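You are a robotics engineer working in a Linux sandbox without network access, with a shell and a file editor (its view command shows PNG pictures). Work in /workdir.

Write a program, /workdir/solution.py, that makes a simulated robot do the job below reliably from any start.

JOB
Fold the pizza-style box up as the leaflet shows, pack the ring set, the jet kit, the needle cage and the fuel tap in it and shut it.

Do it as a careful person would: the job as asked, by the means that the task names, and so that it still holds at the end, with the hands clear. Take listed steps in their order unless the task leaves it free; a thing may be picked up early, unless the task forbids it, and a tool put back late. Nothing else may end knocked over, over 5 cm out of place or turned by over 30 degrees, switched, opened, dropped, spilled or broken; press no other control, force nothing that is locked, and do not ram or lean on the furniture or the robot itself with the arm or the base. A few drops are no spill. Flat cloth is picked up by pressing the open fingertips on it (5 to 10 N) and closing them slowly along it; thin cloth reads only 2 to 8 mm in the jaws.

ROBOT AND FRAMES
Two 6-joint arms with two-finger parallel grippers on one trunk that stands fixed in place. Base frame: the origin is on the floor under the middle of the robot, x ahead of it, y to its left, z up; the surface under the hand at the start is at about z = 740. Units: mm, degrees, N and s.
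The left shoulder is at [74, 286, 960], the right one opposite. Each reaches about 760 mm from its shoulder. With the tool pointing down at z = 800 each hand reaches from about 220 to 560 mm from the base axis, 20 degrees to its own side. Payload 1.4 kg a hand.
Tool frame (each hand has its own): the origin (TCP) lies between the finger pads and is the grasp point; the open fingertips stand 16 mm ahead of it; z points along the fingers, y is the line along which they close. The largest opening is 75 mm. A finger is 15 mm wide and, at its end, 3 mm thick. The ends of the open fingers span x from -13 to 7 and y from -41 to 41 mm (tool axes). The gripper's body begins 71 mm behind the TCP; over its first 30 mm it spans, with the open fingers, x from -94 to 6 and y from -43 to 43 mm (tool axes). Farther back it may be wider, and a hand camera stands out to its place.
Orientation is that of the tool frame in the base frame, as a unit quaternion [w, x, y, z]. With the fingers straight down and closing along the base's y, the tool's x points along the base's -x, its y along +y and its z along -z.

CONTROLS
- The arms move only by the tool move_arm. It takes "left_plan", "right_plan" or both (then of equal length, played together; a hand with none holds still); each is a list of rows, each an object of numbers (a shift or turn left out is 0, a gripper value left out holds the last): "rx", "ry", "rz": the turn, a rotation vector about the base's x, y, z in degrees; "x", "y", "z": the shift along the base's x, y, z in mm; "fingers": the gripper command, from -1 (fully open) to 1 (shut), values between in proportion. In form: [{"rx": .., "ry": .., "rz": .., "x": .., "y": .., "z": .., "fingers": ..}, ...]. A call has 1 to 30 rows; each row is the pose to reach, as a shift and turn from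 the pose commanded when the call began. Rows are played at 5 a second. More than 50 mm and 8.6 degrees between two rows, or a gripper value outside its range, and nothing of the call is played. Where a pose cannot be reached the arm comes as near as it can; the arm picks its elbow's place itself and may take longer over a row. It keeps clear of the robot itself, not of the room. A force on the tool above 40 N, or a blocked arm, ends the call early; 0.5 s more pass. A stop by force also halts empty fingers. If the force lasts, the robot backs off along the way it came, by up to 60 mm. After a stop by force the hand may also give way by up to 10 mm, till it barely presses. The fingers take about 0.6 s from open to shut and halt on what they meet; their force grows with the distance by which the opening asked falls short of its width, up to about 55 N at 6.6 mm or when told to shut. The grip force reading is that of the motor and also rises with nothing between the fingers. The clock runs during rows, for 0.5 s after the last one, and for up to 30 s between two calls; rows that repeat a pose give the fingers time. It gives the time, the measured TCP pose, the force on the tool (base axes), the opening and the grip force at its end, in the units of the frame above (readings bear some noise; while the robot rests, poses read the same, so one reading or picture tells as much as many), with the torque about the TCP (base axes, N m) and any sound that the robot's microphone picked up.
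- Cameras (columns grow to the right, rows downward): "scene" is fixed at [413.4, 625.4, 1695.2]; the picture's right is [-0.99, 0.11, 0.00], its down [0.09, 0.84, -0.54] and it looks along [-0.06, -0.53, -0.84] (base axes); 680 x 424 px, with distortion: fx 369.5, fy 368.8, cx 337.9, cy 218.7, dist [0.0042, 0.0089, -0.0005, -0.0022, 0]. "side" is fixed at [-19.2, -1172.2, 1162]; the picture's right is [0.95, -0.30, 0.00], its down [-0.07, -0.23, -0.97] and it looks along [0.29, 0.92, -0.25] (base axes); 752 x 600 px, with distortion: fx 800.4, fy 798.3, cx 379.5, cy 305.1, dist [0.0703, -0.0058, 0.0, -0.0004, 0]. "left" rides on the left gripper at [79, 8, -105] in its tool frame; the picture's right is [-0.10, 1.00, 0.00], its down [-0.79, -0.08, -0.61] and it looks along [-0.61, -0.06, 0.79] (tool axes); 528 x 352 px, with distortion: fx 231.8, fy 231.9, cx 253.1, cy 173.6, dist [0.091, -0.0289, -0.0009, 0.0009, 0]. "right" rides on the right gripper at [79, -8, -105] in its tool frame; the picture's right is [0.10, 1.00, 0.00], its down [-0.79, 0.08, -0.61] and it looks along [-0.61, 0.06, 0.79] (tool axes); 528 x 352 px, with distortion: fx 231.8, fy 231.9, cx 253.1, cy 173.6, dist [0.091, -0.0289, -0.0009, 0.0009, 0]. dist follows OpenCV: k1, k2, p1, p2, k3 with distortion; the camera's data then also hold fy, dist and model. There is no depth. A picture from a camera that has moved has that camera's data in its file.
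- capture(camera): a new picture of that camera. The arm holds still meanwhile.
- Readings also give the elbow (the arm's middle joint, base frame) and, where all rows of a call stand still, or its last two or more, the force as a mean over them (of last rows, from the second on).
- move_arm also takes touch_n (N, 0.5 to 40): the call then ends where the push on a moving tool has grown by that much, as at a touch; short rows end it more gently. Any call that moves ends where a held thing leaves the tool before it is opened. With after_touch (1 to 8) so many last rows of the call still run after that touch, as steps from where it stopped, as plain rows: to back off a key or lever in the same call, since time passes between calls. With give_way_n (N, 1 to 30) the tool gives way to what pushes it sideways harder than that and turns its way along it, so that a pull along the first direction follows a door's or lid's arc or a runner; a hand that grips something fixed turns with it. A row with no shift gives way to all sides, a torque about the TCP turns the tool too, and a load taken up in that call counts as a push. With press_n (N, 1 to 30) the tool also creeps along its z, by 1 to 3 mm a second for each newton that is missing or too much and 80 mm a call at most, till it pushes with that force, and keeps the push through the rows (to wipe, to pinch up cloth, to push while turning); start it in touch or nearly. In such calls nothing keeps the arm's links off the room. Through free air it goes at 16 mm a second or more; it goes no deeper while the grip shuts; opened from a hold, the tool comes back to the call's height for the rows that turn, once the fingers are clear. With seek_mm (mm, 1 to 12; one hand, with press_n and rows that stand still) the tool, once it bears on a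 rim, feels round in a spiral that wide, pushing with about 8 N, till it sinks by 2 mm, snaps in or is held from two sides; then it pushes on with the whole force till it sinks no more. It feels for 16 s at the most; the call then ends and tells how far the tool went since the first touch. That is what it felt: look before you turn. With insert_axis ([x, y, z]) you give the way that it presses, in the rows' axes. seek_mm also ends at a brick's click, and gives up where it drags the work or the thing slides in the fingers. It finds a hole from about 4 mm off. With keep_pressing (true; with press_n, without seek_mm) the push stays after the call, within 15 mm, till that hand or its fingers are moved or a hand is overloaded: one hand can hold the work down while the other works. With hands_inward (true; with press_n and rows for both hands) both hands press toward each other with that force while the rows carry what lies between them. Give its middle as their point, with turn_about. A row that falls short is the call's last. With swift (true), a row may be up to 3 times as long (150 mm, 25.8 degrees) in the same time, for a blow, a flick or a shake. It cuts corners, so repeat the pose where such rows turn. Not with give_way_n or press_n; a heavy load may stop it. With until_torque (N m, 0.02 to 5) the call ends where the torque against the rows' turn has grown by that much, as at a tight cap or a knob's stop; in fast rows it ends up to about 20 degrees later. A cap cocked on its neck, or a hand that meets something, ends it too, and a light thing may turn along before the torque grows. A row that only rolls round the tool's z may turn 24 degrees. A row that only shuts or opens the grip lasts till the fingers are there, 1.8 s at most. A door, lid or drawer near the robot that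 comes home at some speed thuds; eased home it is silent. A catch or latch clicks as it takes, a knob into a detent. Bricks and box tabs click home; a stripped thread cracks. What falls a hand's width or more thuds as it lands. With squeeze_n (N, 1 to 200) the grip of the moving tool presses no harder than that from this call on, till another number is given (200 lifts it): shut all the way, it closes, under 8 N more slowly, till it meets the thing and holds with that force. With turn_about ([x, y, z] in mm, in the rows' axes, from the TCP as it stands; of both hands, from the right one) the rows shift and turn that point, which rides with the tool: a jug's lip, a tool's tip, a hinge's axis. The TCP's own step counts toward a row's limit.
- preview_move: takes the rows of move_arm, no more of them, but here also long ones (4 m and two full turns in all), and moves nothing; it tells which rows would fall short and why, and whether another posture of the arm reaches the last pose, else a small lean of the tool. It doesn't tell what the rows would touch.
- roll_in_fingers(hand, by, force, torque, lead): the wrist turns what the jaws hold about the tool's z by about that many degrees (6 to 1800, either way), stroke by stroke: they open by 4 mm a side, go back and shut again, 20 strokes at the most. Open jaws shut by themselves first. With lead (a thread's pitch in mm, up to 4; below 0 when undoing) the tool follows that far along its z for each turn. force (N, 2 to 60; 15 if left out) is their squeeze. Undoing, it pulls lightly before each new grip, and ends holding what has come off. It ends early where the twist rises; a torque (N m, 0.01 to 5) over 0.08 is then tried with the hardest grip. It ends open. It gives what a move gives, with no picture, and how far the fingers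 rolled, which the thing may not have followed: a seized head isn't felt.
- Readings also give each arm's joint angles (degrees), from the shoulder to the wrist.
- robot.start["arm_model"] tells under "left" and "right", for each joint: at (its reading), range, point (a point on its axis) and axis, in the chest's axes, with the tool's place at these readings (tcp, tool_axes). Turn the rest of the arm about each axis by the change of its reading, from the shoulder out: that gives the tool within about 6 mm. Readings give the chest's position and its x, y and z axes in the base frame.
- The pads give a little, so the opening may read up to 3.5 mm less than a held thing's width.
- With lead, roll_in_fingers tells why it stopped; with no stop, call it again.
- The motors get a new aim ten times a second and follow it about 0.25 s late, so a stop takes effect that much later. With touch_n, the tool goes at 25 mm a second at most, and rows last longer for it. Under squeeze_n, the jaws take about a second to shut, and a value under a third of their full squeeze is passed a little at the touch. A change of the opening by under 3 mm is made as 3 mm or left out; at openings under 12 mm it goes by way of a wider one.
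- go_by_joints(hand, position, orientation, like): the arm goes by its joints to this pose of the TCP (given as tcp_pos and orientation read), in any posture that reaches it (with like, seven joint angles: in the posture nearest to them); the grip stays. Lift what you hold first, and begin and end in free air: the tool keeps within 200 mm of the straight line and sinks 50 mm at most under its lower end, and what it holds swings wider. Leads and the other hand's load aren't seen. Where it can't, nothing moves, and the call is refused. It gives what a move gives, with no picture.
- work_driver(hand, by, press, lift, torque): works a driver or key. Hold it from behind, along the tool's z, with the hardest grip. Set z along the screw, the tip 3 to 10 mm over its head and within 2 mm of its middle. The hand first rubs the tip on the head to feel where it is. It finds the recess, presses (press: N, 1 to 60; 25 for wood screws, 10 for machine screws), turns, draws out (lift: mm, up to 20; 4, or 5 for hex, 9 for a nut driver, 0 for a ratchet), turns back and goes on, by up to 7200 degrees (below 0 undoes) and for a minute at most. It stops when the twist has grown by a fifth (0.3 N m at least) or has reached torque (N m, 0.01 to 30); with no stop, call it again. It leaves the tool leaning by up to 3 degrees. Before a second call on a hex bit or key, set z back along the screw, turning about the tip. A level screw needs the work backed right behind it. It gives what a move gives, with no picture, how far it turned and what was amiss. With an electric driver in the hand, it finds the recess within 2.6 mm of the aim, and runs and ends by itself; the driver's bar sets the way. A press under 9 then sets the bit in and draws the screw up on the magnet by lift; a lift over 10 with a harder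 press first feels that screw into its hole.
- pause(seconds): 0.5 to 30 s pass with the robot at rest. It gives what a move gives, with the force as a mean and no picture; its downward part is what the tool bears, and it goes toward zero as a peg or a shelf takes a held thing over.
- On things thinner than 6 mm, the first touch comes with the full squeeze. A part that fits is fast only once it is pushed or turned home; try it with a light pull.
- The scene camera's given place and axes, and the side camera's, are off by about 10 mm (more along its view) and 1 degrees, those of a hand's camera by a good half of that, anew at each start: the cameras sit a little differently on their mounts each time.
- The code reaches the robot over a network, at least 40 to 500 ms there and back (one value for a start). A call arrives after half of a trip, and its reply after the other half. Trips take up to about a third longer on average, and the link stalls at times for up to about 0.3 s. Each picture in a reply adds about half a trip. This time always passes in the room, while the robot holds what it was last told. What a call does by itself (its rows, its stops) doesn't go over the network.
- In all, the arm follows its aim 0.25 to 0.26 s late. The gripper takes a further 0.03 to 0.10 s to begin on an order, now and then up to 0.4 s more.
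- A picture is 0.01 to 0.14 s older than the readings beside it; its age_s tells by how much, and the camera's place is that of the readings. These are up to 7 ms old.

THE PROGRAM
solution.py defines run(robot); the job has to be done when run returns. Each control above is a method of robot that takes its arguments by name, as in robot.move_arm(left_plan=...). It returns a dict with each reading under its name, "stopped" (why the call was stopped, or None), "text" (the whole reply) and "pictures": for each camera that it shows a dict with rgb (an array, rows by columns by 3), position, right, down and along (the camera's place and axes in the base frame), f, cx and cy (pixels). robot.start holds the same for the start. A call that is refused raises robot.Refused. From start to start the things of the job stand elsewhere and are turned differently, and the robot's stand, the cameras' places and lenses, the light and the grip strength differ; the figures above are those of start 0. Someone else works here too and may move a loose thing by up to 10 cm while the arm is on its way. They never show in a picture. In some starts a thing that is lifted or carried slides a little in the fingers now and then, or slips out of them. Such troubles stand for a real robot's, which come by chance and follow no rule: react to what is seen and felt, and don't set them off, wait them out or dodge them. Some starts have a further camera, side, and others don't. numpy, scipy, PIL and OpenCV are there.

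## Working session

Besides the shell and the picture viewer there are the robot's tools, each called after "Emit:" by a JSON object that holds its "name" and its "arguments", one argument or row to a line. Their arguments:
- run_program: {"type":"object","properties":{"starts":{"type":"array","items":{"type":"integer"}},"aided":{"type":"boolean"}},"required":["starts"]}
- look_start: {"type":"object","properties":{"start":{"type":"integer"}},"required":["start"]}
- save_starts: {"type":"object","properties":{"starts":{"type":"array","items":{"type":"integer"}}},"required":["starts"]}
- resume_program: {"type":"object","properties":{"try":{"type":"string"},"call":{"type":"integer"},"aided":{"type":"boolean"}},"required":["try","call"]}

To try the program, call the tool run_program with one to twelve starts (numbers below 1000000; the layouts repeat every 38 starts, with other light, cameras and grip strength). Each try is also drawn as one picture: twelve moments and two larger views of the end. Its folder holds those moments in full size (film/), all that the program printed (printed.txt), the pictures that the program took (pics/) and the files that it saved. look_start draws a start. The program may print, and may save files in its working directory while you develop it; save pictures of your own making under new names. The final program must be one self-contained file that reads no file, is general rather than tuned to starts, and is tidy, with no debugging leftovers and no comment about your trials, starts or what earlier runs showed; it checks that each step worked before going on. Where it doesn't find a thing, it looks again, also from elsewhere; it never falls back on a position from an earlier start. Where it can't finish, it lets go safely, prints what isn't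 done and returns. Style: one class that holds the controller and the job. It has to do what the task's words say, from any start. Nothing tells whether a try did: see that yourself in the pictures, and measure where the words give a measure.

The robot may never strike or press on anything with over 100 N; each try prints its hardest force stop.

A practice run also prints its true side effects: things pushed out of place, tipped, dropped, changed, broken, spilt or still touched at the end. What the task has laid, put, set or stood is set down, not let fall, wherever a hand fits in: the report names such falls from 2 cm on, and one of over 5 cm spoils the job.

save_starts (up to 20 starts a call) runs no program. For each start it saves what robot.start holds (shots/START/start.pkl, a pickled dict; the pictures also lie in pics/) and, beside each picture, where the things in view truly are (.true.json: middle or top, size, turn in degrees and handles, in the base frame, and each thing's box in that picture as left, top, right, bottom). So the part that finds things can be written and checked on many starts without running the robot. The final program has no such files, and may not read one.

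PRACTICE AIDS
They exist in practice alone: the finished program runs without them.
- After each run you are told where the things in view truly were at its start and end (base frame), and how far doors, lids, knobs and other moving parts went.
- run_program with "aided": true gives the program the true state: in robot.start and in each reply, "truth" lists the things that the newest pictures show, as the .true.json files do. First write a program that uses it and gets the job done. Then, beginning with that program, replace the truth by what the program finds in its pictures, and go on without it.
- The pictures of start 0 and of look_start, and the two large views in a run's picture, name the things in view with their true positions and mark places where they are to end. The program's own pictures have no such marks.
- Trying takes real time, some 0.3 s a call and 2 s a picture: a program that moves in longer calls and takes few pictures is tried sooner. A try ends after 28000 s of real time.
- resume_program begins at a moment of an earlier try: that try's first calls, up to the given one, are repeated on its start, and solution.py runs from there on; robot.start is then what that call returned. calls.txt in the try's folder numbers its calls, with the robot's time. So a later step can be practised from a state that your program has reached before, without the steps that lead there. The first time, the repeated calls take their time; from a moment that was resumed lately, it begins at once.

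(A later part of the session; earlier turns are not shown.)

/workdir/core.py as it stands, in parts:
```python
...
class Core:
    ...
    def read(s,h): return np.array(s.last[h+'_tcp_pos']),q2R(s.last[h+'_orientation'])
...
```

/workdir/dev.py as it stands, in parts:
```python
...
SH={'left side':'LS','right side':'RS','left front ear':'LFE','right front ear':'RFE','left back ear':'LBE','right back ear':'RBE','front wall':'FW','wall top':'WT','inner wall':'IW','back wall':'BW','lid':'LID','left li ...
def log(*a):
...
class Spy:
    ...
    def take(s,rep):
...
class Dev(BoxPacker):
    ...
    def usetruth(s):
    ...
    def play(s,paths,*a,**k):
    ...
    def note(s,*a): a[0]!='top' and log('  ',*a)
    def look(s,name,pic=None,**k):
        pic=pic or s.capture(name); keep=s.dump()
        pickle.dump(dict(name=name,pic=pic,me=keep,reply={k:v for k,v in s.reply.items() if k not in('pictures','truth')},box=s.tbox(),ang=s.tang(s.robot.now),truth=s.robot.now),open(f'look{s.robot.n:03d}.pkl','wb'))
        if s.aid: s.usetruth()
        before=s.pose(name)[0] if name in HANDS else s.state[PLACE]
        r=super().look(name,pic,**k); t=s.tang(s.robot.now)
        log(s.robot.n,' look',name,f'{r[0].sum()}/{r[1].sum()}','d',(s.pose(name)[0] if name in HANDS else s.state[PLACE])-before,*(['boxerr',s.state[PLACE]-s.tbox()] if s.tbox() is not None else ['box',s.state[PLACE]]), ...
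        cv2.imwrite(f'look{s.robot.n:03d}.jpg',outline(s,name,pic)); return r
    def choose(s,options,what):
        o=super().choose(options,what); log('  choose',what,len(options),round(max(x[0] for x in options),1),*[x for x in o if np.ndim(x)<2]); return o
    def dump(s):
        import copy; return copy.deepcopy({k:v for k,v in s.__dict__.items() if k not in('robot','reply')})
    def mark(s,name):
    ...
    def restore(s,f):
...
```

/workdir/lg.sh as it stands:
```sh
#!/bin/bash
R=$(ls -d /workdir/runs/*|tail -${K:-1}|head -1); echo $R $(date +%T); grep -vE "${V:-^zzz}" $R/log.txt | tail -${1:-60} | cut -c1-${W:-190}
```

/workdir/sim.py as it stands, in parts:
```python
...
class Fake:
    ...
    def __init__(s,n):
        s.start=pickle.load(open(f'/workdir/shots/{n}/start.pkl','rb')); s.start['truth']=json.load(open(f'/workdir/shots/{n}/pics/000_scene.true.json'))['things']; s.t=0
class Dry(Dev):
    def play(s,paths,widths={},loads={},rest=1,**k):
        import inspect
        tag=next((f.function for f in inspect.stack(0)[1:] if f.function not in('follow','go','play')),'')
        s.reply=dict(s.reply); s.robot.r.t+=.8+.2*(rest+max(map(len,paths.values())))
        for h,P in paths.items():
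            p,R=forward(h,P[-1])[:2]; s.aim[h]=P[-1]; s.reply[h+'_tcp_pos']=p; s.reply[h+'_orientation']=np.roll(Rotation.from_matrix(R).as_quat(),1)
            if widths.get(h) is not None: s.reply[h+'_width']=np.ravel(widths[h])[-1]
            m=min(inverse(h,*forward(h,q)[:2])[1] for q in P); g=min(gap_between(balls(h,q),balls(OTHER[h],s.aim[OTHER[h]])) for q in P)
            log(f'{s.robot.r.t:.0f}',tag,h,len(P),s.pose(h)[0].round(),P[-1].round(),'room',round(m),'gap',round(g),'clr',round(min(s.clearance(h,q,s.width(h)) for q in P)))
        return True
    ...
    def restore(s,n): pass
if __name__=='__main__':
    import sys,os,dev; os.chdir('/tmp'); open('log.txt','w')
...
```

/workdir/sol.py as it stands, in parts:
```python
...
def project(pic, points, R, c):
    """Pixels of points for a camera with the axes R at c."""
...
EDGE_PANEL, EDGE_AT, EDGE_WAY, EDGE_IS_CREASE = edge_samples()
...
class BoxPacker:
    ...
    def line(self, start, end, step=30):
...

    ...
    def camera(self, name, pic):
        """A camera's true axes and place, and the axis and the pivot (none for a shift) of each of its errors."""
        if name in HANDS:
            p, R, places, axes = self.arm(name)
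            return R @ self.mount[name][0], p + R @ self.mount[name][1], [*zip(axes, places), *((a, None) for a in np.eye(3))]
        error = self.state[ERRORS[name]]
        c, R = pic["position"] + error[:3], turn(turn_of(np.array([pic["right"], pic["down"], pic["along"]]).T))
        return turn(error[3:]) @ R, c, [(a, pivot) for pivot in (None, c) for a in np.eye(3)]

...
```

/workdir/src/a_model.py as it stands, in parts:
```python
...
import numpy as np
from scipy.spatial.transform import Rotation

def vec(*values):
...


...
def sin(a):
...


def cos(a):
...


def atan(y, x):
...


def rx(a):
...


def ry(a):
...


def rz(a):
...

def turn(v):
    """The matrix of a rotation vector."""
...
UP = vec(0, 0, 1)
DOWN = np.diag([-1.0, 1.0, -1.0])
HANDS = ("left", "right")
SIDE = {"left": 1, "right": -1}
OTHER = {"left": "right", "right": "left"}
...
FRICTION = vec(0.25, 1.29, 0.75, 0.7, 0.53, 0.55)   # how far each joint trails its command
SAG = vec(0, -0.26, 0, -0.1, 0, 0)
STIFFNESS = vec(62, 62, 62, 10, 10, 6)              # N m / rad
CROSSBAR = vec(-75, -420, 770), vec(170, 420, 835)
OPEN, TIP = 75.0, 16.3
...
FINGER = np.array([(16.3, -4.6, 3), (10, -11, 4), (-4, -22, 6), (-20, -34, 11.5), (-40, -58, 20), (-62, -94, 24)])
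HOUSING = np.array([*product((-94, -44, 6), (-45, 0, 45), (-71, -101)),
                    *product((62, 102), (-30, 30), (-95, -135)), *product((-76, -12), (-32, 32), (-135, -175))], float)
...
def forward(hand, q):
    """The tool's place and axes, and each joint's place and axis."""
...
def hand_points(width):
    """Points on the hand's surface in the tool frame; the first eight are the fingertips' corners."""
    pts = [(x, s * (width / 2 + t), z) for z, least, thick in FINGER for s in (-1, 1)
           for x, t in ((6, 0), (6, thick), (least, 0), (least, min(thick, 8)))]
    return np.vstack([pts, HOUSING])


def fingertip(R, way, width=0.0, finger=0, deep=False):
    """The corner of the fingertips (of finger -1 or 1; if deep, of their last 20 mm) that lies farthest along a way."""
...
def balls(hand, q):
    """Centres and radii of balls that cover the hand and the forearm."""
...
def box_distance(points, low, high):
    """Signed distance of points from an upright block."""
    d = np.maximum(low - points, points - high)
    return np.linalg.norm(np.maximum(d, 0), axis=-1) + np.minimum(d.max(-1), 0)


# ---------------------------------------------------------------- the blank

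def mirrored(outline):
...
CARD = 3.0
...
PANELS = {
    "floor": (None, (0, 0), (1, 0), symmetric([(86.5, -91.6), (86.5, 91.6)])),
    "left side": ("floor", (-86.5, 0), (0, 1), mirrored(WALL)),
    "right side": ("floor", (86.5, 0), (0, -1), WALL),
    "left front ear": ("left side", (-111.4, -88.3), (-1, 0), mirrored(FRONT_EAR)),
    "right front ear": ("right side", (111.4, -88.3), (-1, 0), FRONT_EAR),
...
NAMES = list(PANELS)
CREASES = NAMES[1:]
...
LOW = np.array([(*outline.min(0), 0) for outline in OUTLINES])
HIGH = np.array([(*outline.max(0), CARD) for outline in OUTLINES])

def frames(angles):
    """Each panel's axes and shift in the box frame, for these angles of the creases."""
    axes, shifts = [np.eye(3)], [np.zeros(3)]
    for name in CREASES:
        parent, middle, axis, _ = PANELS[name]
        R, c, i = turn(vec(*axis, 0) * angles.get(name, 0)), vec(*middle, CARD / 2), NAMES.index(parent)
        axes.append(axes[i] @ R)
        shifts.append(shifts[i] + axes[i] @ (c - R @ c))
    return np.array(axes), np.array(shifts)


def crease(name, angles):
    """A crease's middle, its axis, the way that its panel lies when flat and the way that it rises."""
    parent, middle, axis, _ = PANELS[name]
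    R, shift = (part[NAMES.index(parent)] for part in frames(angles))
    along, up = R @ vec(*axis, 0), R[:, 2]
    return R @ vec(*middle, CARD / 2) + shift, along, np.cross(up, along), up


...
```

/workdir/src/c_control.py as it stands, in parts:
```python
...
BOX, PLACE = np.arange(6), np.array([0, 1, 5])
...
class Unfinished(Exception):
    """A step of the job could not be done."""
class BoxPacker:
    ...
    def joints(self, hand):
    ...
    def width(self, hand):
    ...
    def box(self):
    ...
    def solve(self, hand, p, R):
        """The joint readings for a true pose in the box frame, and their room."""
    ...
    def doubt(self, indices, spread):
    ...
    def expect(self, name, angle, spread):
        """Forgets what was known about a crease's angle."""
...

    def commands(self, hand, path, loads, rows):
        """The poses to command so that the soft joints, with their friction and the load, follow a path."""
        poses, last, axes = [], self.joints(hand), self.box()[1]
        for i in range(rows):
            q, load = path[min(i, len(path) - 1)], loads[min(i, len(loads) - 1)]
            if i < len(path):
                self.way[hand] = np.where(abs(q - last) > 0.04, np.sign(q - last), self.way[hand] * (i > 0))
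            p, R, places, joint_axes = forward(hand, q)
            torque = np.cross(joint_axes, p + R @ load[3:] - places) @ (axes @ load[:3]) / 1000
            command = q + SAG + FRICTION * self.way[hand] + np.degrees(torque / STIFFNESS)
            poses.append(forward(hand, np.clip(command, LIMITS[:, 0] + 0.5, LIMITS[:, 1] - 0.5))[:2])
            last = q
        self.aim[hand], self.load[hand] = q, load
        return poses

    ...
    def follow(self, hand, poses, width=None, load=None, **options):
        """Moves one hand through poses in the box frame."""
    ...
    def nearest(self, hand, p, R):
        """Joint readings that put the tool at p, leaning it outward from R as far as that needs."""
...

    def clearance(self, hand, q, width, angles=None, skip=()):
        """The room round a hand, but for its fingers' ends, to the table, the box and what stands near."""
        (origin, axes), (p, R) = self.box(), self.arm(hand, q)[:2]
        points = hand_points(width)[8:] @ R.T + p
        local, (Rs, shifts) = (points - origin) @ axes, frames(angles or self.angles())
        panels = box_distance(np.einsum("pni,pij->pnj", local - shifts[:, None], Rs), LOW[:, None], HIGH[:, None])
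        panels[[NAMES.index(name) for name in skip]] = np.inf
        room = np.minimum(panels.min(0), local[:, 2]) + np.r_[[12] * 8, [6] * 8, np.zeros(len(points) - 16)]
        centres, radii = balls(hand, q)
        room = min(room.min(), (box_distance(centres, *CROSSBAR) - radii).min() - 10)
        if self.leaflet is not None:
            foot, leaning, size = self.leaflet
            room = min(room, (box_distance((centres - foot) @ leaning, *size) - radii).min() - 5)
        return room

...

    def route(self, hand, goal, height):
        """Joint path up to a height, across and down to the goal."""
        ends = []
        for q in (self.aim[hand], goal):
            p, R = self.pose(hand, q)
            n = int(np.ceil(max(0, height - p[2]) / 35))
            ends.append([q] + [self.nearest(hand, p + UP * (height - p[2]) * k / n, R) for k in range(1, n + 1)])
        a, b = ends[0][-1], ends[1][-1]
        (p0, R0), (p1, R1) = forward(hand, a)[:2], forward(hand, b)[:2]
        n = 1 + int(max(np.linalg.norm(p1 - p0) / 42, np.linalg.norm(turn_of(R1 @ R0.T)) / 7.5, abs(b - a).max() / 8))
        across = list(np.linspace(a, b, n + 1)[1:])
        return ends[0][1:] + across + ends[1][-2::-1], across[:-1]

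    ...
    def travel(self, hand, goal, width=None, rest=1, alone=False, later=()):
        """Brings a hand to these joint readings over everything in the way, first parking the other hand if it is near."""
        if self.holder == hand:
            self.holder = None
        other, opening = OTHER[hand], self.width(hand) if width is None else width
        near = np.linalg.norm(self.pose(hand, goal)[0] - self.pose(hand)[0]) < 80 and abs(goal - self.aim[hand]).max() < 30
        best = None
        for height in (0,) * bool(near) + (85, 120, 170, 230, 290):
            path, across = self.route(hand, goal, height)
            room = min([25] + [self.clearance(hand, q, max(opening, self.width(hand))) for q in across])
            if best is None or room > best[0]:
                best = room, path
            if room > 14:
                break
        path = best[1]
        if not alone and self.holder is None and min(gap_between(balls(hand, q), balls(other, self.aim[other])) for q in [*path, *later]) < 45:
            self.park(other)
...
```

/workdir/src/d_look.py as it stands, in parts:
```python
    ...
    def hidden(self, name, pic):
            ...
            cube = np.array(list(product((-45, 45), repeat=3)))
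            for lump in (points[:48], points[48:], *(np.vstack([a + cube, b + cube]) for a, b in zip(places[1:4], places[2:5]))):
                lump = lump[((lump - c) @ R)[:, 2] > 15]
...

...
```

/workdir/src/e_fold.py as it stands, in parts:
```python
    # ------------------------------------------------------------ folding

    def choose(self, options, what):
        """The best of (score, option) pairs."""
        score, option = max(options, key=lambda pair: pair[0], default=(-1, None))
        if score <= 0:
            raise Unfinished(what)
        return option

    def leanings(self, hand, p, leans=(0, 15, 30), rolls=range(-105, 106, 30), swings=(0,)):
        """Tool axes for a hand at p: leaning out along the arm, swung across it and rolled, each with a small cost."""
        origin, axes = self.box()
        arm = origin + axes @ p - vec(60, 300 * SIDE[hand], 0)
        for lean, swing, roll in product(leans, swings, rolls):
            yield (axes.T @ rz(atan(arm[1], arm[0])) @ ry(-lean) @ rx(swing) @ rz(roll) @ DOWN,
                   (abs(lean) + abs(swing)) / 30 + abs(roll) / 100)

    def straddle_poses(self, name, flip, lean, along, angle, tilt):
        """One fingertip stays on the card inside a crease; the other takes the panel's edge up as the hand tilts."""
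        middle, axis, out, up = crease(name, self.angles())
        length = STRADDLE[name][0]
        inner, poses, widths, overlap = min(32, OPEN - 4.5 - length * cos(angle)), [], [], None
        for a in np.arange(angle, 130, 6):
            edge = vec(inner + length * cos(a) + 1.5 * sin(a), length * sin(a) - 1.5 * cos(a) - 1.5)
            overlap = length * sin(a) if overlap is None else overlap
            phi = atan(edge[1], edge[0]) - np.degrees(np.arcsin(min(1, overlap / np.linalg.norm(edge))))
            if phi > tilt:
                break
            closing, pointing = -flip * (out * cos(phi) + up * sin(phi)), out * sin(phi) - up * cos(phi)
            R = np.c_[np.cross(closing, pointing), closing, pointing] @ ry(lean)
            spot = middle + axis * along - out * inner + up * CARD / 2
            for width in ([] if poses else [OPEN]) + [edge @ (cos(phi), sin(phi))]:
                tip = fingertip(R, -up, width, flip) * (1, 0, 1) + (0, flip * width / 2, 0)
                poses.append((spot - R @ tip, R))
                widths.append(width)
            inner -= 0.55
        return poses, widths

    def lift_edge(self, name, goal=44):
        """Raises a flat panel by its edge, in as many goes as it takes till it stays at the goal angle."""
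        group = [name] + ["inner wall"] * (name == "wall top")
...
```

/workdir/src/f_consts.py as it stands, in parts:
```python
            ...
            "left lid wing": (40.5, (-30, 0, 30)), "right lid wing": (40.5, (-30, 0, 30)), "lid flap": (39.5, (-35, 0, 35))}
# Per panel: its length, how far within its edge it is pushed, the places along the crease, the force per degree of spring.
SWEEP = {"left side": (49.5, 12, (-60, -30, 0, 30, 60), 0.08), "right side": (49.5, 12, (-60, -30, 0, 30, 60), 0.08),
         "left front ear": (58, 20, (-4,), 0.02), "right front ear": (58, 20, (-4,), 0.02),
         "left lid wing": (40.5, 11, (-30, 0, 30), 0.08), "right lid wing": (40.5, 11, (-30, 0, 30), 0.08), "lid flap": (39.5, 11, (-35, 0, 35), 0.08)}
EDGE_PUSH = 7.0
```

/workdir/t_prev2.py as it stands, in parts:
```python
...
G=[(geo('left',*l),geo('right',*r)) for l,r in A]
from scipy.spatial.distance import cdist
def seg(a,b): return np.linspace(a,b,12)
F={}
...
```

Emit:
{"name": "resume_program", "arguments": {
  "try": "018_start7",
  "call": 71,
  "aided": true
}}

```text
start 7: the program ran to its end; ended at 247 s after 67 calls; force stops 1, the hardest at 40 N; side effects: none; picture: runs/019_start7/film.png
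truly, at the start (base frame, mm): pizza-style box middle [380.0, 66.0, 741.0], turned 10.0 degrees; ring set middle [274.0, -379.0, 749.0], turned 7.0 degrees; pizza-style box inside top [379.0, 67.0, 743.0], turned 10.0 degrees; jet kit middle [302.0, -273.0, 750.0], turned 102.0 degrees; needle cage middle [389.0, -245.0, 750.0], turned -100.0 degrees; fuel tap middle [463.0, -367.0, 750.0], turned -101.0 degrees; pizza-style box left side middle [270.0, 47.0, 741.0], turned to 0.0 degrees (shut 90.0, open 0.0); pizza-style box left front ear middle [289.0, -69.0, 741.0], turned to -0.0 degrees (shut 90.0, open 0.0); pizza-style box front wall middle [399.0, -49.0, 741.0], turned to -0.0 degrees (shut 90.0, open 0.0); pizza-style box wall top middle [403.0, -77.0, 741.0], turned to -0.0 degrees (shut 90.0, open 0.0); pizza-style box inner wall middle [408.0, -104.0, 741.0], turned to 0.0 degrees (shut 90.0, open 0.0); pizza-style box left back ear middle [251.0, 161.0, 741.0], turned to 0.0 degrees (shut 90.0, open 0.0); pizza-style box back wall middle [360.0, 180.0, 741.0], turned to -0.0 degrees (shut 90.0, open 0.0); pizza-style box right side middle [489.0, 84.0, 741.0], turned to 0.0 degrees (shut 90.0, open 0.0); pizza-style box right front ear middle [508.0, -32.0, 741.0], turned to -0.0 degrees (shut 90.0, open 0.0); pizza-style box right back ear middle [470.0, 198.0, 741.0], turned to 0.0 degrees (shut 90.0, open 0.0)
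truly, at the end (base frame, mm): pizza-style box middle [383.0, 87.0, 742.0], turned 25.0 degrees; ring set middle [274.0, -379.0, 749.0], turned 7.0 degrees; pizza-style box inside top [383.0, 89.0, 743.0], turned 25.0 degrees; jet kit middle [302.0, -273.0, 750.0], turned 102.0 degrees; needle cage middle [389.0, -245.0, 750.0], turned -100.0 degrees; fuel tap middle [463.0, -367.0, 750.0], turned -101.0 degrees; pizza-style box inner wall middle [455.0, -67.0, 749.0], turned to -0.9 degrees (shut 90.0, open 0.0); pizza-style box wall top middle [444.0, -43.0, 742.0], turned to 15.8 degrees (shut 90.0, open 0.0); pizza-style box front wall middle [432.0, -18.0, 742.0], turned to -0.4 degrees (shut 90.0, open 0.0); pizza-style box left front ear middle [341.0, -61.0, 763.0], turned to -15.3 degrees (shut 90.0, open 0.0); pizza-style box right front ear middle [534.0, 28.0, 742.0], turned to 0.3 degrees (shut 90.0, open 0.0); pizza-style box lid flap middle [242.0, 389.0, 742.0], turned to 0.2 degrees (shut 90.0, open 0.0); pizza-style box left side middle [298.0, 47.0, 765.0], turned to 72.5 degrees (shut 90.0, open 0.0); pizza-style box right side middle [484.0, 134.0, 742.0], turned to 1.0 degrees (shut 90.0, open 0.0); pizza-style box right lid wing middle [377.0, 339.0, 742.0], turned to 0.1 degrees (shut 90.0, open 0.0); pizza-style box lid middle [287.0, 293.0, 741.0], turned to 0.0 degrees (shut 90.0, open 0.0)
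truly, parts that move: pizza-style box left side turns from 90 (shut) to 0 (open) degrees: 0 at the start, 0 to 160.8 on the way, 72.5 at the end; pizza-style box left front ear turns from 90 (shut) to 0 (open) degrees: -0 at the start, -77.6 to 0.1 on the way, -15.3 at the end; pizza-style box front wall turns from 90 (shut) to 0 (open) degrees: -0 at the start, -0.4 to 0.8 on the way, -0.4 at the end; pizza-style box wall top turns from 90 (shut) to 0 (open) degrees: -0 at the start, -0.1 to 42.5 on the way, 15.8 at the end; pizza-style box inner wall turns from 90 (shut) to 0 (open) degrees: 0 at the start, -1 to 14.5 on the way, -0.9 at the end; pizza-style box left back ear turns from 90 (shut) to 0 (open) degrees: 0 at the start, -77.5 to 0 on the way, -1.7 at the end; pizza-style box back wall turns from 90 (shut) to 0 (open) degrees: -0 at the start, -1.2 to 3.2 on the way, 2.9 at the end; pizza-style box right side turns from 90 (shut) to 0 (open) degrees: 0 at the start, 0 to 1.5 on the way, 1 at the end
```

```bash
cd /workdir && ./lg.sh 90
```

```text
/workdir/runs/019_start7 07:19:12
start 07:15:22
choose hold the blank 57 22.7 [-39.3 -118.2 19.3]
72 127s let_go l:[64 8 41] e[3.5 -2.4 -3.8] a[0 0 0] F[0 -1 -4] w0 | 396 73 12
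73 131s travel l:[-22 337 194] e[3.6 -2.7 4.5] a[0 -1 3] F[6 0 2] w0 | 396 73 12
74 135s travel r:[-41 -120 28] e[-1.9 -1.9 -6.7] a[-1 2 1] F[2 2 1] w0 | 396 73 12
75 137s hold r:[-41 -120 13] e[-1.4 -2.2 -6.6] a[-1 1 1] F[-1 0 26] w0 | 396 73 12
fold right side left -60 [[-0.3, -0.95, 0.07], [-0.95, 0.3, -0.05], [0.02, -0.08, -1.0]]
76 142s travel l:[149 66 30] e[-0.7 0.2 1.2] a[0 1 0] F[0 1 1] w0 | 396 73 12
77 look left 46/84 d [-0.4 0.3 -1.9] boxerr [-0. 0. -0.] | 396 73 12
78 144s fold l:[145 71 16] e[-2.5 5 -0.9] a[1 1 0] F[3 -1 1] w0 | 396 73 12
79 145s fold l:[128 73 11] e[-11.9 7.4 -5 ] a[2 2 -1] F[13 0 2] w0 | 390 71 14
80 147s fold l:[117 78 17] e[-19.8 12 -16.3] a[3 5 -1] F[13 0 -3] w0 | 381 69 17 t1 RS=2
81 148s fold l:[80 70 42] e[-43.3 4.5 -12.9] a[3 9 -3] F[5 -2 -2] w0 | 378 69 18
82 150s fold l:[77 67 49] e[-25.2 2.4 -5.4] a[1 6 -2] F[6 -2 -1] w0 | 378 69 18
83 151s fold l:[42 73 41] e[-37.5 7.3 -12.9] a[3 8 -2] F[7 -2 -2] w0 | 378 69 18
84 152s fold l:[24 80 26] e[-38.6 14.1 -17.9] a[4 9 -2] F[6 -2 -3] w0 | 378 69 18
85 153s fold l:[23 82 20] e[-35.8 16.9 -19 ] a[4 8 -2] F[6 -2 -3] w0 | 378 69 18
86 156s fold l:[114 63 111] e[4.9 -2.7 4.6] a[0 -1 0] F[-1 0 -3] w0 | 378 69 18
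87 look left 108/164 d [-4.2 -0.6 -3.4] boxerr [0. 0. -0.] | 378 69 18
MARK RS call 87 07:16:24
choose reach the left lid wing's edge 1 12.4 left 1 38 -30 36
88 159s let_go r:[-32 -115 34] e[0.4 0 -10.1] a[0 1 1] F[-1 -1 -3] w0 | 378 69 18
89 165s travel l:[-91 207 48] e[-0.5 5.5 17.7] a[2 0 -1] F[-1 4 12] w75 | 378 68 18 LS=97 LBE=-34
90 look left 55/108 d [0.4 -7.6 0.3] boxerr [-0.1 0.2 -0.4] | 378 68 18
91 167s lift_edge l:[-80 201 44] e[9.7 -0.5 21.5] a[1 -3 0] F[3 1 21] w75 | 378 68 18 LS=111 LBE=-29
92 169s lift_edge l:[-88 199 18] e[-0.1 -2.9 0.9] a[-1 0 1] F[-4 11 34] w63 | 358 68 18 LS=150 LFE=-44 LBE=-34
93 172s lift_edge l:[-54 194 27] e[17.7 -7.4 -5.5] a[-5 -1 -1] F[1 9 30] w40 | 367 60 16 LS=128 LFE=-41 LBE=-18
94 174s lift_edge l:[-99 204 33] e[-9.2 2.3 1.8] a[0 3 -1] F[0 -2 2] w75 | 382 87 23 t8 LS=38 LFE=-7 LBE=-1 BW=3
95 look left 20/67 d [-0.3 -1.2 0.5] boxerr [-0. 0. -0.2] | 385 89 24 t9 LFE=-4
reach the left lid wing's edge
choose reach the wall top's edge 7 21.4 right 1 -20 0 36
96 179s travel l:[48 320 186] e[-0.2 1.6 -4.1] a[0 -1 1] F[4 1 2] w75 | 388 87 25 LS=67 LFE=-10
97 182s travel r:[-2 -162 23] e[-1.8 -1.6 -9.9] a[-1 1 0] F[0 0 2] w74 | 388 87 25
98 look right 89/110 d [8.2 6.5 2.7] boxerr [-0.1 -0.2 -0.3] | 388 87 25
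99 184s lift_edge r:[4 -161 26] e[4.2 0.1 1.5] a[0 -1 0] F[5 1 0] w74 | 388 87 25
100 186s lift_edge r:[-7 -160 14] e[-7.1 -1.8 -5.5] a[-1 2 0] F[-3 0 21] w68 | 389 84 25 LS=68
101 188s lift_edge r:[-6 -141 27] e[-5.9 3.7 -6.9] a[1 2 1] F[-2 -1 21] w54 | 389 84 25
102 191s lift_edge r:[2 -163 35] e[2 -1.9 2.3] a[0 0 0] F[8 1 -3] w75 | 389 83 25
103 look right 103/127 d [-0.8 1. -2.1] boxerr [-0.1 -0. -0.3] | 389 83 25
choose reach the wall top's edge 5 24.4 right 1 -20 0 36
104 193s travel r:[0 -157 34] e[0.3 3.3 1.2] a[1 0 0] F[10 1 -2] w75 | 389 83 25
105 look right 98/127 d [1. -1.5 -0.4] boxerr [-0.2 0.1 -0.2] | 389 83 25
106 195s lift_edge r:[0 -160 25] e[0.1 0.6 1.6] a[0 0 0] F[-1 0 3] w75 | 389 83 25
107 197s lift_edge r:[-9 -161 11] e[-9.1 -2.3 -7.5] a[-1 2 1] F[-4 0 23] w68 | 389 81 25 LFE=-12
108 200s lift_edge r:[-8 -146 24] e[-8.3 -1.8 -10.1] a[0 2 0] F[-1 0 21] w50 | 389 81 25 LS=70 WT=6
109 202s lift_edge r:[1 -165 32] e[0.9 -4 -0.4] a[-1 0 -1] F[8 2 -3] w75 | 389 80 25
110 look right 110/130 d [0.1 1.1 0.4] boxerr [-0. -0.1 0. ] | 389 80 25
choose reach the wall top's edge 5 24.4 right 1 -20 0 36
111 204s travel r:[0 -159 31] e[-0.5 1.7 -1.3] a[0 0 0] F[8 1 -2] w75 | 389 80 25
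112 look right 101/128 d [-0.3 -1.7 -0.6] boxerr [-0.2 0.4 -0.1] | 389 80 25
113 206s lift_edge r:[1 -160 24] e[0.9 0.8 0.8] a[0 0 0] F[-1 0 3] w75 | 389 80 25
114 208s lift_edge r:[-8 -160 11] e[-8.4 -1.7 -8.1] a[-1 2 0] F[-2 -1 24] w68 | 390 78 26
115 210s lift_edge r:[-8 -142 27] e[-7.6 -0.5 -8 ] a[0 2 0] F[-2 -1 22] w57 | 390 78 26 WT=38 IW=14
116 213s lift_edge r:[0 -163 33] e[-0.5 -2.8 0.5] a[-1 0 0] F[8 1 -3] w75 | 388 79 26 WT=13 IW=-1
117 look right 114/131 d [3.3 1.2 0.5] boxerr [-0.1 0. -0.5] | 388 79 26
choose reach the wall top's edge 5 24.5 right 1 -20 0 36
118 215s travel r:[1 -157 32] e[0.9 2.3 -0.6] a[1 0 0] F[-7 -1 0] w75 | 388 79 26
119 look right 107/131 d [1.3 -3.7 0.6] boxerr [-0.2 0.5 -0.3] | 388 79 26
120 217s lift_edge r:[0 -159 25] e[-0.4 0.4 1.5] a[0 0 0] F[-1 0 3] w75 | 388 79 26
121 218s lift_edge r:[-4 -161 18] e[0 0 0] a[0 0 0] F[-1 0 2] w75 | 388 79 26 ['stopped in row 3 (right hand): the force on the tool passed its limit at 40 N (the readings are from after the
122 221s lift_edge r:[-7 -140 32] e[-6.9 0.6 -2.5] a[0 2 1] F[-2 0 24] w74 | 388 79 26
123 224s lift_edge r:[-2 -162 30] e[-2.5 -2.5 -2.3] a[-1 1 0] F[8 1 -3] w75 | 389 79 26
124 look right 106/125 d [1.6 3. -0.7] boxerr [-0.1 -0.1 -0.4] | 389 79 26
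choose reach the wall top's edge 5 24.5 right 1 -20 0 36
125 226s travel r:[-1 -155 32] e[-0.6 4.5 -0.9] a[1 0 0] F[1 1 -4] w75 | 389 79 26
126 look right 99/122 d [0.1 -1.4 -0.7] boxerr [-0. 0.3 -0.3] | 389 79 26
127 228s lift_edge r:[0 -157 25] e[-0.1 2.7 1.7] a[0 0 0] F[-5 1 3] w75 | 389 79 26
128 230s lift_edge r:[-8 -159 11] e[-7.7 -1.7 -8.2] a[-1 2 1] F[-3 0 23] w68 | 389 78 26 LS=71 LFE=-13
129 232s lift_edge r:[-8 -144 25] e[-8.1 -3.6 -9.5] a[-1 2 0] F[0 -1 21] w51 | 389 79 26 WT=42 IW=12
130 235s lift_edge r:[0 -163 32] e[0.4 -3.7 -0.2] a[0 0 0] F[8 1 -2] w74 | 387 81 25 WT=15 IW=-1
131 look right 115/132 d [-1. 1.3 0.2] boxerr [0. -0.1 0.4] | 387 81 25
choose reach the wall top's edge 5 24.4 right 1 -20 0 36
132 237s travel r:[3 -158 34] e[2.6 0.7 1.2] a[0 0 0] F[8 -1 -3] w74 | 387 81 25
133 look right 122/133 d [-1.5 -3.9 -0.4] boxerr [-0.1 0.5 0.4] | 387 81 25
134 239s lift_edge r:[0 -160 26] e[0.2 -1.3 2.6] a[0 0 0] F[1 -1 2] w74 | 387 81 25
135 241s lift_edge r:[-9 -160 10] e[-8.9 -2.8 -8.4] a[0 2 0] F[-2 -3 24] w67 | 388 79 26
136 244s lift_edge r:[-8 -145 24] e[-7.9 -5.7 -10 ] a[-3 2 0] F[0 -2 20] w48 | 387 82 25 WT=42 IW=13
137 247s lift_edge r:[-1 -161 30] e[-1 -2.3 -2.3] a[-1 0 0] F[9 2 -2] w75 | 383 87 25 LFE=-15 WT=16 IW=-1
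138 look right 111/130 d [0.8 3.8 0.3] boxerr [0. -0. -0.] | 383 87 25
lift the wall top
```

```bash
cd /workdir && python3 - <<'E'
s=open('src/a_model.py').read()
a=s.index('HOUSING = '); b=s.index('BALLS = ')
s=s[:a]+'''HOUSING = np.array([[(-94, -45, -101), (6, 45, -71)], [(62, -30, -135), (102, 30, -95)], [(-76, -32, -175), (-12, 32, -101)],
                    [(6, -15, -135), (62, 15, -105)]], float)
'''+s[b:]
s=s.replace("return np.vstack([pts, HOUSING])","return np.array(pts + [corner for block in HOUSING for corner in product(*block.T)])")
s=s.replace('''# ---------------------------------------------------------------- the blank
''','''def hand_distance(points, width):
    """About how far points in the tool frame lie from the hand's surface."""
    x, y, z = points[:, 0], abs(points[:, 1]) - width / 2, points[:, 2]
    least, thick = (np.interp(-z, -FINGER[:, 0], FINGER[:, i]) for i in (1, 2))
    thick = thick - np.maximum(thick - 8, 0) * np.clip((6 - x) / (6 - least), 0, 1)
    fingers = np.max([x - 6, (least - x) * 0.7, -y, y - thick, z - TIP, -71 - z], 0)
    return np.minimum(fingers, box_distance(points[:, None], HOUSING[:, 0], HOUSING[:, 1]).min(1))


# ---------------------------------------------------------------- the blank
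''')
s=s.replace("d.max(-1), 0)\n\n\n\ndef hand_distance","d.max(-1), 0)\n\n\ndef hand_distance")
a=s.index('def frames'); b=s.index('def crease')
s=s[:a]+'''def frames(angles):
    """Each panel's axes and shift in the box frame, for these angles of the creases."""
    axes, shifts = [np.eye(3)], [np.zeros(3)]
    for name, R in zip(CREASES, turn([vec(*PANELS[name][2], 0) * angles.get(name, 0) for name in CREASES])):
        c, i = vec(*PANELS[name][1], CARD / 2), NAMES.index(PANELS[name][0])
        axes.append(axes[i] @ R)
        shifts.append(shifts[i] + axes[i] @ (c - R @ c))
    return np.array(axes), np.array(shifts)


'''+s[b:]
open('src/a_model.py','w').write(s)

s=open('src/c_control.py').read()
a=s.index('    def clearance'); b=s.index('    def route')
s=s[:a]+'''    def obstacles(self, angles={}, touched=()):
        """The raised panels, with these angles changed: axes, shifts, bounds, rim points, and which may be touched."""
        axes, shifts = frames({**self.angles(), **angles})
        rims = np.einsum("nij,nj->ni", axes[EDGE_PANEL], np.c_[EDGE_AT, np.full(len(EDGE_AT), CARD / 2)]) + shifts[EDGE_PANEL]
        raised, touched = np.isin(range(len(NAMES)), EDGE_PANEL[rims[:, 2] > 6]), np.isin(NAMES, touched)
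        return (axes[raised], shifts[raised], LOW[raised], HIGH[raised], touched[raised],
                rims[raised[EDGE_PANEL]], touched[EDGE_PANEL][raised[EDGE_PANEL]])

    def clearance(self, hand, q, width, obstacles):
        """The room round a hand to the table, the box and what stands near; the fingers' ends need less."""
        (origin, box), (p, R) = self.box(), self.pose(hand, q)
        axes, shifts, low, high, touched, rims, rim_touched = obstacles
        own = hand_points(width)
        points, rims = own @ R.T + p, (rims - p) @ R
        room = (points[8:, 2] + np.interp(own[8:, 2], (-20, 10), (0, 12))).min()
        if len(rims):
            gaps = box_distance(np.einsum("pni,pij->pnj", points - shifts[:, None], axes), low[:, None], high[:, None])
            for gap, z, touch in ((gaps, own[:, 2], touched[:, None]), (hand_distance(rims, width) - CARD / 2, rims[:, 2], rim_touched)):
                room = min(room, (gap + np.where(touch, np.interp(z, (-45, -15), (3, 25)), np.interp(z, (-30, 10), (-4, 0)))).min())
        centres, radii = balls(hand, q)
        room = min(room, (box_distance(centres, *CROSSBAR) - radii).min() - 12)
        if self.leaflet is not None:
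            foot, leaning, size = self.leaflet
            room = min(room, (box_distance((centres - foot) @ leaning, *size) - radii).min() - 5)
        return room

    def rate(self, hand, poses, widths, obstacles):
        """How well a hand can take these poses: the least of its margins, counted up to what is ample, and its joints."""
        path, worst = [], 12
        for pose in poses:
            q, room = self.solve(hand, *pose)
            path.append(q)
            worst = min(worst, room * 1.5 - 3)
            if worst <= 0:
                return worst, path
        for i, q in enumerate(path):
            worst = worst > 0 and min(worst, self.clearance(hand, q, np.take(widths, i, mode="clip"), obstacles[min(i, len(obstacles) - 1)]))
        return worst, path

'''+s[b:]
s=s.replace("        best = None\n        for height","        best, obstacles = None, self.obstacles()\n        for height").replace("max(opening, self.width(hand))) for q in across","max(opening, self.width(hand)), obstacles) for q in across")
s=s.replace("if room > 14:","if room > 10:")
s=s.replace('''            p, R, places, joint_axes = forward(hand, q)
            torque = np.cross(joint_axes, p + R @ load[3:] - places) @ (axes @ load[:3]) / 1000
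            command = q + SAG + FRICTION * self.way[hand] + np.degrees(torque / STIFFNESS)
''','''            command = q + SAG + FRICTION * self.way[hand] + self.give(hand, q, load)
''').replace("poses, last, axes = [], self.joints(hand), self.box()[1]","poses, last = [], self.joints(hand)")
s=s.replace('''    def commands(self''','''    def give(self, hand, q, load):
        """How far the joints yield to a push (box frame) at a place on the tool."""
        p, R, places, axes = forward(hand, q)
        return np.degrees(np.cross(axes, p + R @ load[3:] - places) @ (self.box()[1] @ load[:3]) / 1000 / STIFFNESS)

    def commands(self''')
open('src/c_control.py','w').write(s)

open('src/f_consts.py','w').write('''
# Per panel: its length, how far within its edge it is pushed, the places along the crease, the force per degree of spring.
SWEEP = {**dict.fromkeys(("left side", "right side"), (49.5, 12, (-60, -30, 0, 30, 60), 0.08)),
         **dict.fromkeys(("left front ear", "right front ear", "left back ear", "right back ear"), (56, 18, (0,), 0.02)),
         **dict.fromkeys(("left lid wing", "right lid wing"), (40.5, 11, (-30, 0, 30), 0.08)), "lid flap": (39.5, 11, (-35, 0, 35), 0.08)}
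EDGE_PUSH, HOLD = 4.0, 15.0
''')
open('src/e_fold.py','w').write('''
    # ------------------------------------------------------------ folding

    def choose(self, options, what):
        """The best of (score, option) pairs."""
        if not options:
            raise Unfinished(what)
        return max(options, key=lambda pair: pair[0])[1]

    def leanings(self, hand, p, leans=(0, 15, 30), rolls=range(-105, 106, 30), swings=(0,)):
        """Tool axes for a hand at p: leaning out along the arm, swung across it and rolled, each with a small cost."""
        origin, axes = self.box()
        arm = origin + axes @ p - vec(60, 300 * SIDE[hand], 0)
        for lean, swing, roll in product(leans, swings, rolls):
            yield (axes.T @ rz(atan(arm[1], arm[0])) @ ry(-lean) @ rx(swing) @ rz(roll) @ DOWN,
                   (abs(lean) + abs(swing)) / 30 + abs(roll) / 100)

    def holds(self, hand, spots, obstacles):
        """The ways in which a hand can press the blank down: score, spot, pose, and balls where it is and where it is sent."""
        found = []
        for spot in spots:
            for R, cost in self.leanings(hand, spot, (0, 15, 30), swings=(-15, 0, 15)):
                tip = fingertip(R, -UP)
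                score, path = self.rate(hand, [(spot - R @ tip, R)], 0, obstacles)
                if score > 2:
                    sunk = path[0] + self.give(hand, path[0], np.r_[-UP * HOLD, tip])
                    centres, radii = (np.concatenate(part) for part in zip(balls(hand, path[0]), balls(hand, sunk)))
                    if (box_distance(centres, *CROSSBAR) - radii).min() > 15:
                        found.append((score / 2 - cost, spot, (spot - R @ tip, R), centres, radii))
        if self.holder == hand:
            p, R = self.pose(hand, self.aim[hand])
            sunk = self.aim[hand] + self.give(hand, self.aim[hand], self.load[hand])
            spot = p + R @ self.load[hand][3:]
            if min(np.linalg.norm(spot - s) for s in spots) < 20 and self.rate(hand, [(p, R)], 0, obstacles)[0] > 2:
                found.append((8, spot, None, *(np.concatenate(part) for part in zip(balls(hand, self.aim[hand]), balls(hand, sunk)))))
        return found

    def team(self, options, spots, obstacles, what):
        """Picks a stroke from (score, hand, joint path, lines of push, plan) and sets the other hand to hold the blank for it."""
        pairs = []
        for hand in HANDS:
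            strokes = sorted((o for o in options if o[1] == hand), key=lambda o: -o[0])[:60]
            holds = self.holds(OTHER[hand], spots, obstacles) if strokes else []
            if not holds:
                continue
            scores, places, _, centres, radii = (np.array(part, float) if i != 2 else part for i, part in enumerate(zip(*holds)))
            for score, _, path, pushes, plan in strokes:
                own, size = (np.concatenate(part) for part in zip(*(balls(hand, q) for q in path)))
                gap = (cdist(centres.reshape(-1, 3), own) - size - radii.reshape(-1, 1)).reshape(len(holds), -1).min(1)
                twist = np.max([abs(np.cross(at - places, force)[:, 2]) for at, force in pushes], 0)
                total = np.where(gap > 30, score + scores + np.minimum(gap, 60) / 3 - (twist / 200) ** 2, -np.inf)
                if np.isfinite(total.max()):
                    pairs.append((total.max(), (hand, holds[total.argmax()][2], plan, gap[total.argmax()], twist[total.argmax()])))
        hand, pose, plan, *_ = self.choose(pairs, what)
        if pose is not None:
            self.let_go()
            (p, R), tip = pose, fingertip(pose[1], -UP)
            self.travel(OTHER[hand], self.nearest(OTHER[hand], p + UP * 16, R), 0, rest=0)
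            self.follow(OTHER[hand], [(p + UP * 8, R)] + [pose] * 4, load=[np.r_[-UP * HOLD * k / 4, tip] for k in (0, 1, 2, 3, 4)], rest=0)
            self.holder = OTHER[hand]
        return hand, plan

    def let_go(self):
        if self.holder:
            hand, self.holder = self.holder, None
            p, R = self.pose(hand, self.aim[hand])
            self.play({hand: [self.aim[hand], self.nearest(hand, p + UP * 25, R)]}, loads={hand: np.zeros(6)}, rest=0)

    def spots(self, name):
        """Where a fingertip may hold the blank while this panel is folded."""
        rows = [-55, -20, 20, 55] + [115, 170, 230] * bool(self.angles()["back wall"] < 10 and name != "front wall")
        return [vec(x, y, CARD) for x in (-45, 0, 45) for y in rows]

    def sweep(self, name, R, along, angles, hinge):
        """The poses and loads with which shut fingers push a panel round its crease, first by its edge, then on its face."""
        (middle, axis, out, up), (length, depth, _, spring) = hinge, SWEEP[name]
        standing, upright, start = abs(axis[2]) > 0.5, atan(-R[:, 2] @ up, -R[:, 2] @ out) % 360, angles[0]
        poses, loads = [], []
        for a in angles:
            radial, push = out * cos(a) + up * sin(a), up * cos(a) - out * sin(a)
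            load = push * spring * min(a - start, 0.4 * a + 9)
            if standing:
                tip = fingertip(R, push, deep=True)
                spot = radial * (length - depth) + axis * np.sign(axis[2]) * (6 + (TIP - tip[2]) * -R[2, 2])
            elif a > upright:
                spot, tip = radial * (length - depth), fingertip(R, push)
            else:
                overlap = min(depth, max(length * sin(start) - 3, (a - 50) / 2.5, 0))
                spot = radial * length + R[:, 2] * overlap / np.hypot(R[:, 2] @ up, R[:, 2] @ out)
                tip = fingertip(R, up * cos(upright) - out * sin(upright) - up * 0.1)
                load = load - out * np.interp(a, (20, 55), (EDGE_PUSH, 0)) * (start < 15)
            poses.append((middle + axis * along + spot - push * CARD / 2 - R @ tip, R))
            loads.append(np.r_[load, tip])
        return poses, loads

    def fold(self, name, end):
        """Folds a panel well past its place, so that it springs back to there."""
        start, hinge = self.angles()[name], crease(name, self.angles())
        middle, axis, out, up = hinge
        standing = abs(axis[2]) > 0.5
        back = up * cos(start) - out * sin(start) if standing else -out
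        picks, options = np.linspace(start, end, 4), []
        obstacles = [self.obstacles({name: a}, [name]) for a in (start, *picks)]
        for hand, along in product(HANDS, SWEEP[name][2]):
            for R, cost in self.leanings(hand, middle + axis * along, (-10, 5, 20, 35), swings=(-20, 0, 20)):
                if R[:, 0] @ out > 0.1 or R[:, 2] @ out > 0.1 and start < 15 and not standing:
                    continue
                poses, loads = self.sweep(name, R, along, picks, hinge)
                score, path = self.rate(hand, [(poses[0][0] - back * 14, R)] + poses, 0, obstacles)
                if score > 0:
                    pushes = [(p, load[:3]) for (p, _), load in zip(poses, loads)]
                    options.append((score - cost + 6 * min(-R[:, 2] @ out, 0.25) - abs(along) / 100, hand, path, pushes, (R, along)))
        hand, (R, along) = self.team(options, self.spots(name), obstacles[-1:], f"reach the {name} with both hands")
        self.note("fold", name, hand, along, R.round(2).tolist())
        self.travel(hand, self.nearest(hand, self.sweep(name, R, along, picks, hinge)[0][0][0] - back * 12 + UP * 14, R), 0)
        self.look(hand)
        start = self.angles()[name]
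        angles = np.linspace(start, end, 2 + int((end - start) / 11))
        poses, loads = self.sweep(name, R, along, angles, crease(name, self.angles()))
        p, tip = poses[0][0], loads[0][3:]
        lead = [(p - back * 11 + UP * 7, 0, 0), (p - back * 10, 0, 0)]
        if start < 15 and not standing:
            lead += [(p - back * 8, 3, 0), (p - back * 4, 3, 3), (p, 3, EDGE_PUSH + 2), (p, 2, EDGE_PUSH + 2)]
        poses, loads = [(q, R) for q, _, _ in lead] + poses, [np.r_[back * f - UP * down, tip] for _, down, f in lead] + loads
        for i in range(0, len(poses), self.chunk):
            self.follow(hand, poses[i:i + self.chunk], load=loads[i:i + self.chunk], rest=0)
        k = len(poses) - sum(angles > 0.6 * end - 20)
        self.follow(hand, poses[:k:-2] + [(poses[k][0] + UP * z, R) for z in (0, 25, 50)], load=np.zeros(6), free=True)
        self.doubt(PLACE, (3, 3, 1))
        self.expect(name, 0.6 * end - 9, 8)
        self.look(hand)
''')
s=open('src/a_model.py').read().replace("from scipy.spatial.transform","from scipy.spatial.distance import cdist\nfrom scipy.spatial.transform"); open('src/a_model.py','w').write(s)
s=open('src/d_look.py').read().replace("points[:48], points[48:]","points[:48], points[48:]"); open('src/d_look.py','w').write(s)
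s=open('sim.py').read().replace("s.clearance(h,q,s.width(h))","s.clearance(h,q,s.width(h),s.obstacles())"); open('sim.py','w').write(s)
s=open('dev.py').read().replace("*[x for x in o if np.ndim(x)<2])","*[np.round(x[0]) if isinstance(x,tuple) and np.ndim(x[0])==1 else round(x) if isinstance(x,float) else x for x in o if isinstance(x,(str,float,int)) or isinstance(x,tuple) and np.ndim(x[0])==1])"); open('dev.py','w').write(s)
E
./build.sh; cat > solution.py <<'E'
import sys; sys.path.insert(0,'/workdir')
from dev import *
def run(robot):
    s=Dev(robot); s.restore('017_start7/cal'); s.chunk=3; s.usetruth()
    for n in ('left side','right side'):
        for i in range(2):
            if s.angles()[n]<70: s.fold(n,148)
        s.mark(SH[n])
    for n in ('left front ear','right front ear'):
        s.fold(n,150); s.mark(SH[n])
E
python3 sim.py 7 2>&1 | grep -v " fold " | cut -c1-170 | tail -40
```

```text
start 07:21:34
 1.686758279800415
Traceback (most recent call last):
  File "/workdir/sim.py", line 25, in <module>
    try: solution.run(Fake(int(sys.argv[1])))
         ~~~~~~~~~~~~^^^^^^^^^^^^^^^^^^^^^^^^
  File "/workdir/solution.py", line 7, in run
    if s.angles()[n]<70: s.fold(n,148)
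                         ~~~~~~^^^^^^^
  File "/workdir/sol.py", line 794, in fold
    hand, (R, along) = self.team(options, self.spots(name), obstacles[-1:], f"reach the {name} with both hands")
                       ~~~~~~~~~^^^^^^^^^^^^^^^^^^^^^^^^^^^^^^^^^^^^^^^^^^^^^^^^^^^^^^^^^^^^^^^^^^^^^^^^^^^^^^^^
  File "/workdir/sol.py", line 735, in team
    hand, pose, plan, *_ = self.choose(pairs, what)
                           ~~~~~~~~~~~^^^^^^^^^^^^^
  File "/workdir/dev.py", line 55, in choose
    o=super().choose(options,what); log('  choose',what,len(options),round(max(x[0] for x in options),1),*[np.round(x[0]) if isinstance(x,tuple) and np.ndim(x[0])==1 else
  File "/workdir/sol.py", line 688, in choose
    raise Unfinished(what)
sol.Unfinished: reach the left side with both hands
```

```bash
cd /workdir && python3 - <<'E'
s=open('dev.py').read()
s=s.replace("    def dump(s):","    def team(s,options,*a):\n        log('  strokes',[sum(o[1]==h for o in options) for h in HANDS]); return super().team(options,*a)\n    def dump(s):")
open('dev.py','w').write(s)
E
python3 sim.py 7 2>&1 | grep -v " fold " | cut -c1-170 | head -3; cat > /tmp/t.py <<'E'
import sys; sys.path.insert(0,'/workdir')
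from sim import *
import os; os.chdir('/tmp')
s=Dry(Fake(7)); s.usetruth(); name='left side'; hinge=crease(name,{}); middle,axis,out,up=hinge
picks=np.linspace(0,148,4); ob=[s.obstacles({name:a},[name]) for a in (0,*picks)]
for hand in HANDS:
  for R,cost in s.leanings(hand,middle,(5,20),swings=(0,)):
    poses,loads=s.sweep(name,R,0,picks,hinge); P=[(poses[0][0]+out*14,R)]+poses
    print(hand,round(R[:,0]@out,2),round(R[:,2]@out,2),[round(s.solve(hand,*p)[1]) for p in P],[round(s.clearance(hand,s.solve(hand,*p)[0],0,o)) for p,o in zip(P,ob)])
E
python3 /tmp/t.py
```

```text
start 07:21:46
strokes [1, 0]
 1.7789039611816406
left -0.95 -0.05 [33, 30, 27, 21, 17] [-61, -51, -15, 13, 25]
left -0.67 -0.05 [45, 45, 43, 41, 40] [-42, -28, 3, 25, 25]
left -0.2 -0.05 [43, 42, 40, 38, 36] [-17, -3, 13, 25, 25]
left 0.31 -0.05 [43, 42, 40, 38, 36] [-15, -8, 22, 23, 25]
left 0.74 -0.05 [43, 42, 40, 37, 35] [-17, -17, 22, 22, 25]
left 0.98 -0.05 [45, 44, 42, 39, 37] [-15, -15, 23, 23, 25]
left 0.95 -0.05 [40, 43, 45, 41, 39] [-11, -11, 24, 22, 25]
left 0.67 -0.05 [10, 12, 15, 20, 24] [-7, -3, 24, 22, 25]
left -0.94 -0.19 [29, 30, 29, 22, 17] [-71, -67, -32, -6, 15]
left -0.67 -0.19 [35, 35, 38, 41, 44] [-59, -45, -11, 18, 25]
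left -0.23 -0.19 [39, 40, 43, 47, 46] [-27, -14, 2, 25, 25]
left 0.28 -0.19 [38, 39, 43, 47, 44] [-46, -38, -3, 25, 25]
left 0.71 -0.19 [37, 39, 43, 47, 45] [-46, -46, -8, 1, 14]
left 0.96 -0.19 [34, 36, 40, 46, 46] [-38, -38, 0, 3, 5]
left 0.94 -0.19 [29, 31, 35, 41, 45] [-25, -25, 13, 17, 21]
left 0.67 -0.19 [9, 12, 15, 21, 25] [-15, -9, 14, 22, 25]
right 0.52 -0.06 [12, 13, 15, 19, 21] [-7, -6, 25, 22, 25]
right 0.88 -0.06 [38, 37, 34, 29, 26] [-11, -11, 24, 22, 25]
right 1.0 -0.06 [35, 33, 31, 26, 22] [-15, -15, 23, 21, 25]
right 0.85 -0.06 [33, 31, 29, 24, 20] [-17, -17, 24, 21, 25]
right 0.48 -0.06 [33, 31, 29, 24, 21] [-11, 3, 19, 23, 25]
right -0.02 -0.06 [33, 32, 29, 25, 22] [-18, -5, 11, 25, 25]
right -0.52 -0.06 [36, 35, 32, 29, 26] [-49, -36, -3, 25, 25]
right -0.88 -0.06 [28, 26, 24, 19, 17] [-61, -54, -17, 10, 25]
right 0.53 -0.24 [12, 13, 15, 19, 22] [-9, -9, 21, 23, 25]
right 0.87 -0.24 [42, 44, 44, 40, 37] [-25, -25, 13, 17, 20]
right 0.97 -0.24 [45, 43, 41, 37, 34] [-38, -38, 0, 5, 10]
right 0.81 -0.24 [43, 42, 39, 36, 33] [-46, -46, -8, 10, 25]
right 0.44 -0.24 [43, 42, 39, 36, 32] [-33, -19, 9, 24, 25]
right -0.05 -0.24 [43, 42, 40, 36, 34] [-31, -18, 3, 25, 25]
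right -0.53 -0.24 [45, 44, 42, 39, 37] [-59, -50, -13, 14, 25]
right -0.87 -0.24 [29, 27, 25, 20, 17] [-71, -67, -32, -6, 14]
```

```bash
cd /workdir && cat > t_env.py <<'E'
from dev import *
def top(pic,R,c,z=740,step=4,xs=(60,1000),ys=(-600,760)):
    X,Y=np.meshgrid(np.arange(*xs,step),np.arange(*ys,step),indexing='ij')
    u=project(pic,np.dstack([X,Y,np.full(X.shape,z)]).astype(float),R,c)
    return cv2.remap(pic['rgb'],u[...,0].astype(np.float32),u[...,1].astype(np.float32),cv2.INTER_LINEAR)
if __name__=='__main__':
    T=[]
    for n in range(38):
        pic=pickle.load(open(f'shots/{n}/start.pkl','rb'))['pictures']['scene']
        im=top(pic,np.array([pic['right'],pic['down'],pic['along']]).T,np.array(pic['position']),step=5)[::-1,::-1].copy()
        for x in (170,400,600): cv2.line(im,(0,(1000-x)//5),(300,(1000-x)//5),(255,0,0),1)
        cv2.line(im,(760//5,0),(760//5,300),(255,255,0),1)
        cv2.putText(im,str(n),(3,14),0,.5,(255,255,0),2); T.append(im)
    T+= [T[0]*0]*4
    cv2.imwrite('v/m.png',np.vstack([np.hstack(T[i:i+6]) for i in range(0,42,6)])[...,::-1])
E
python3 t_env.py
```

```text
(no output)
```

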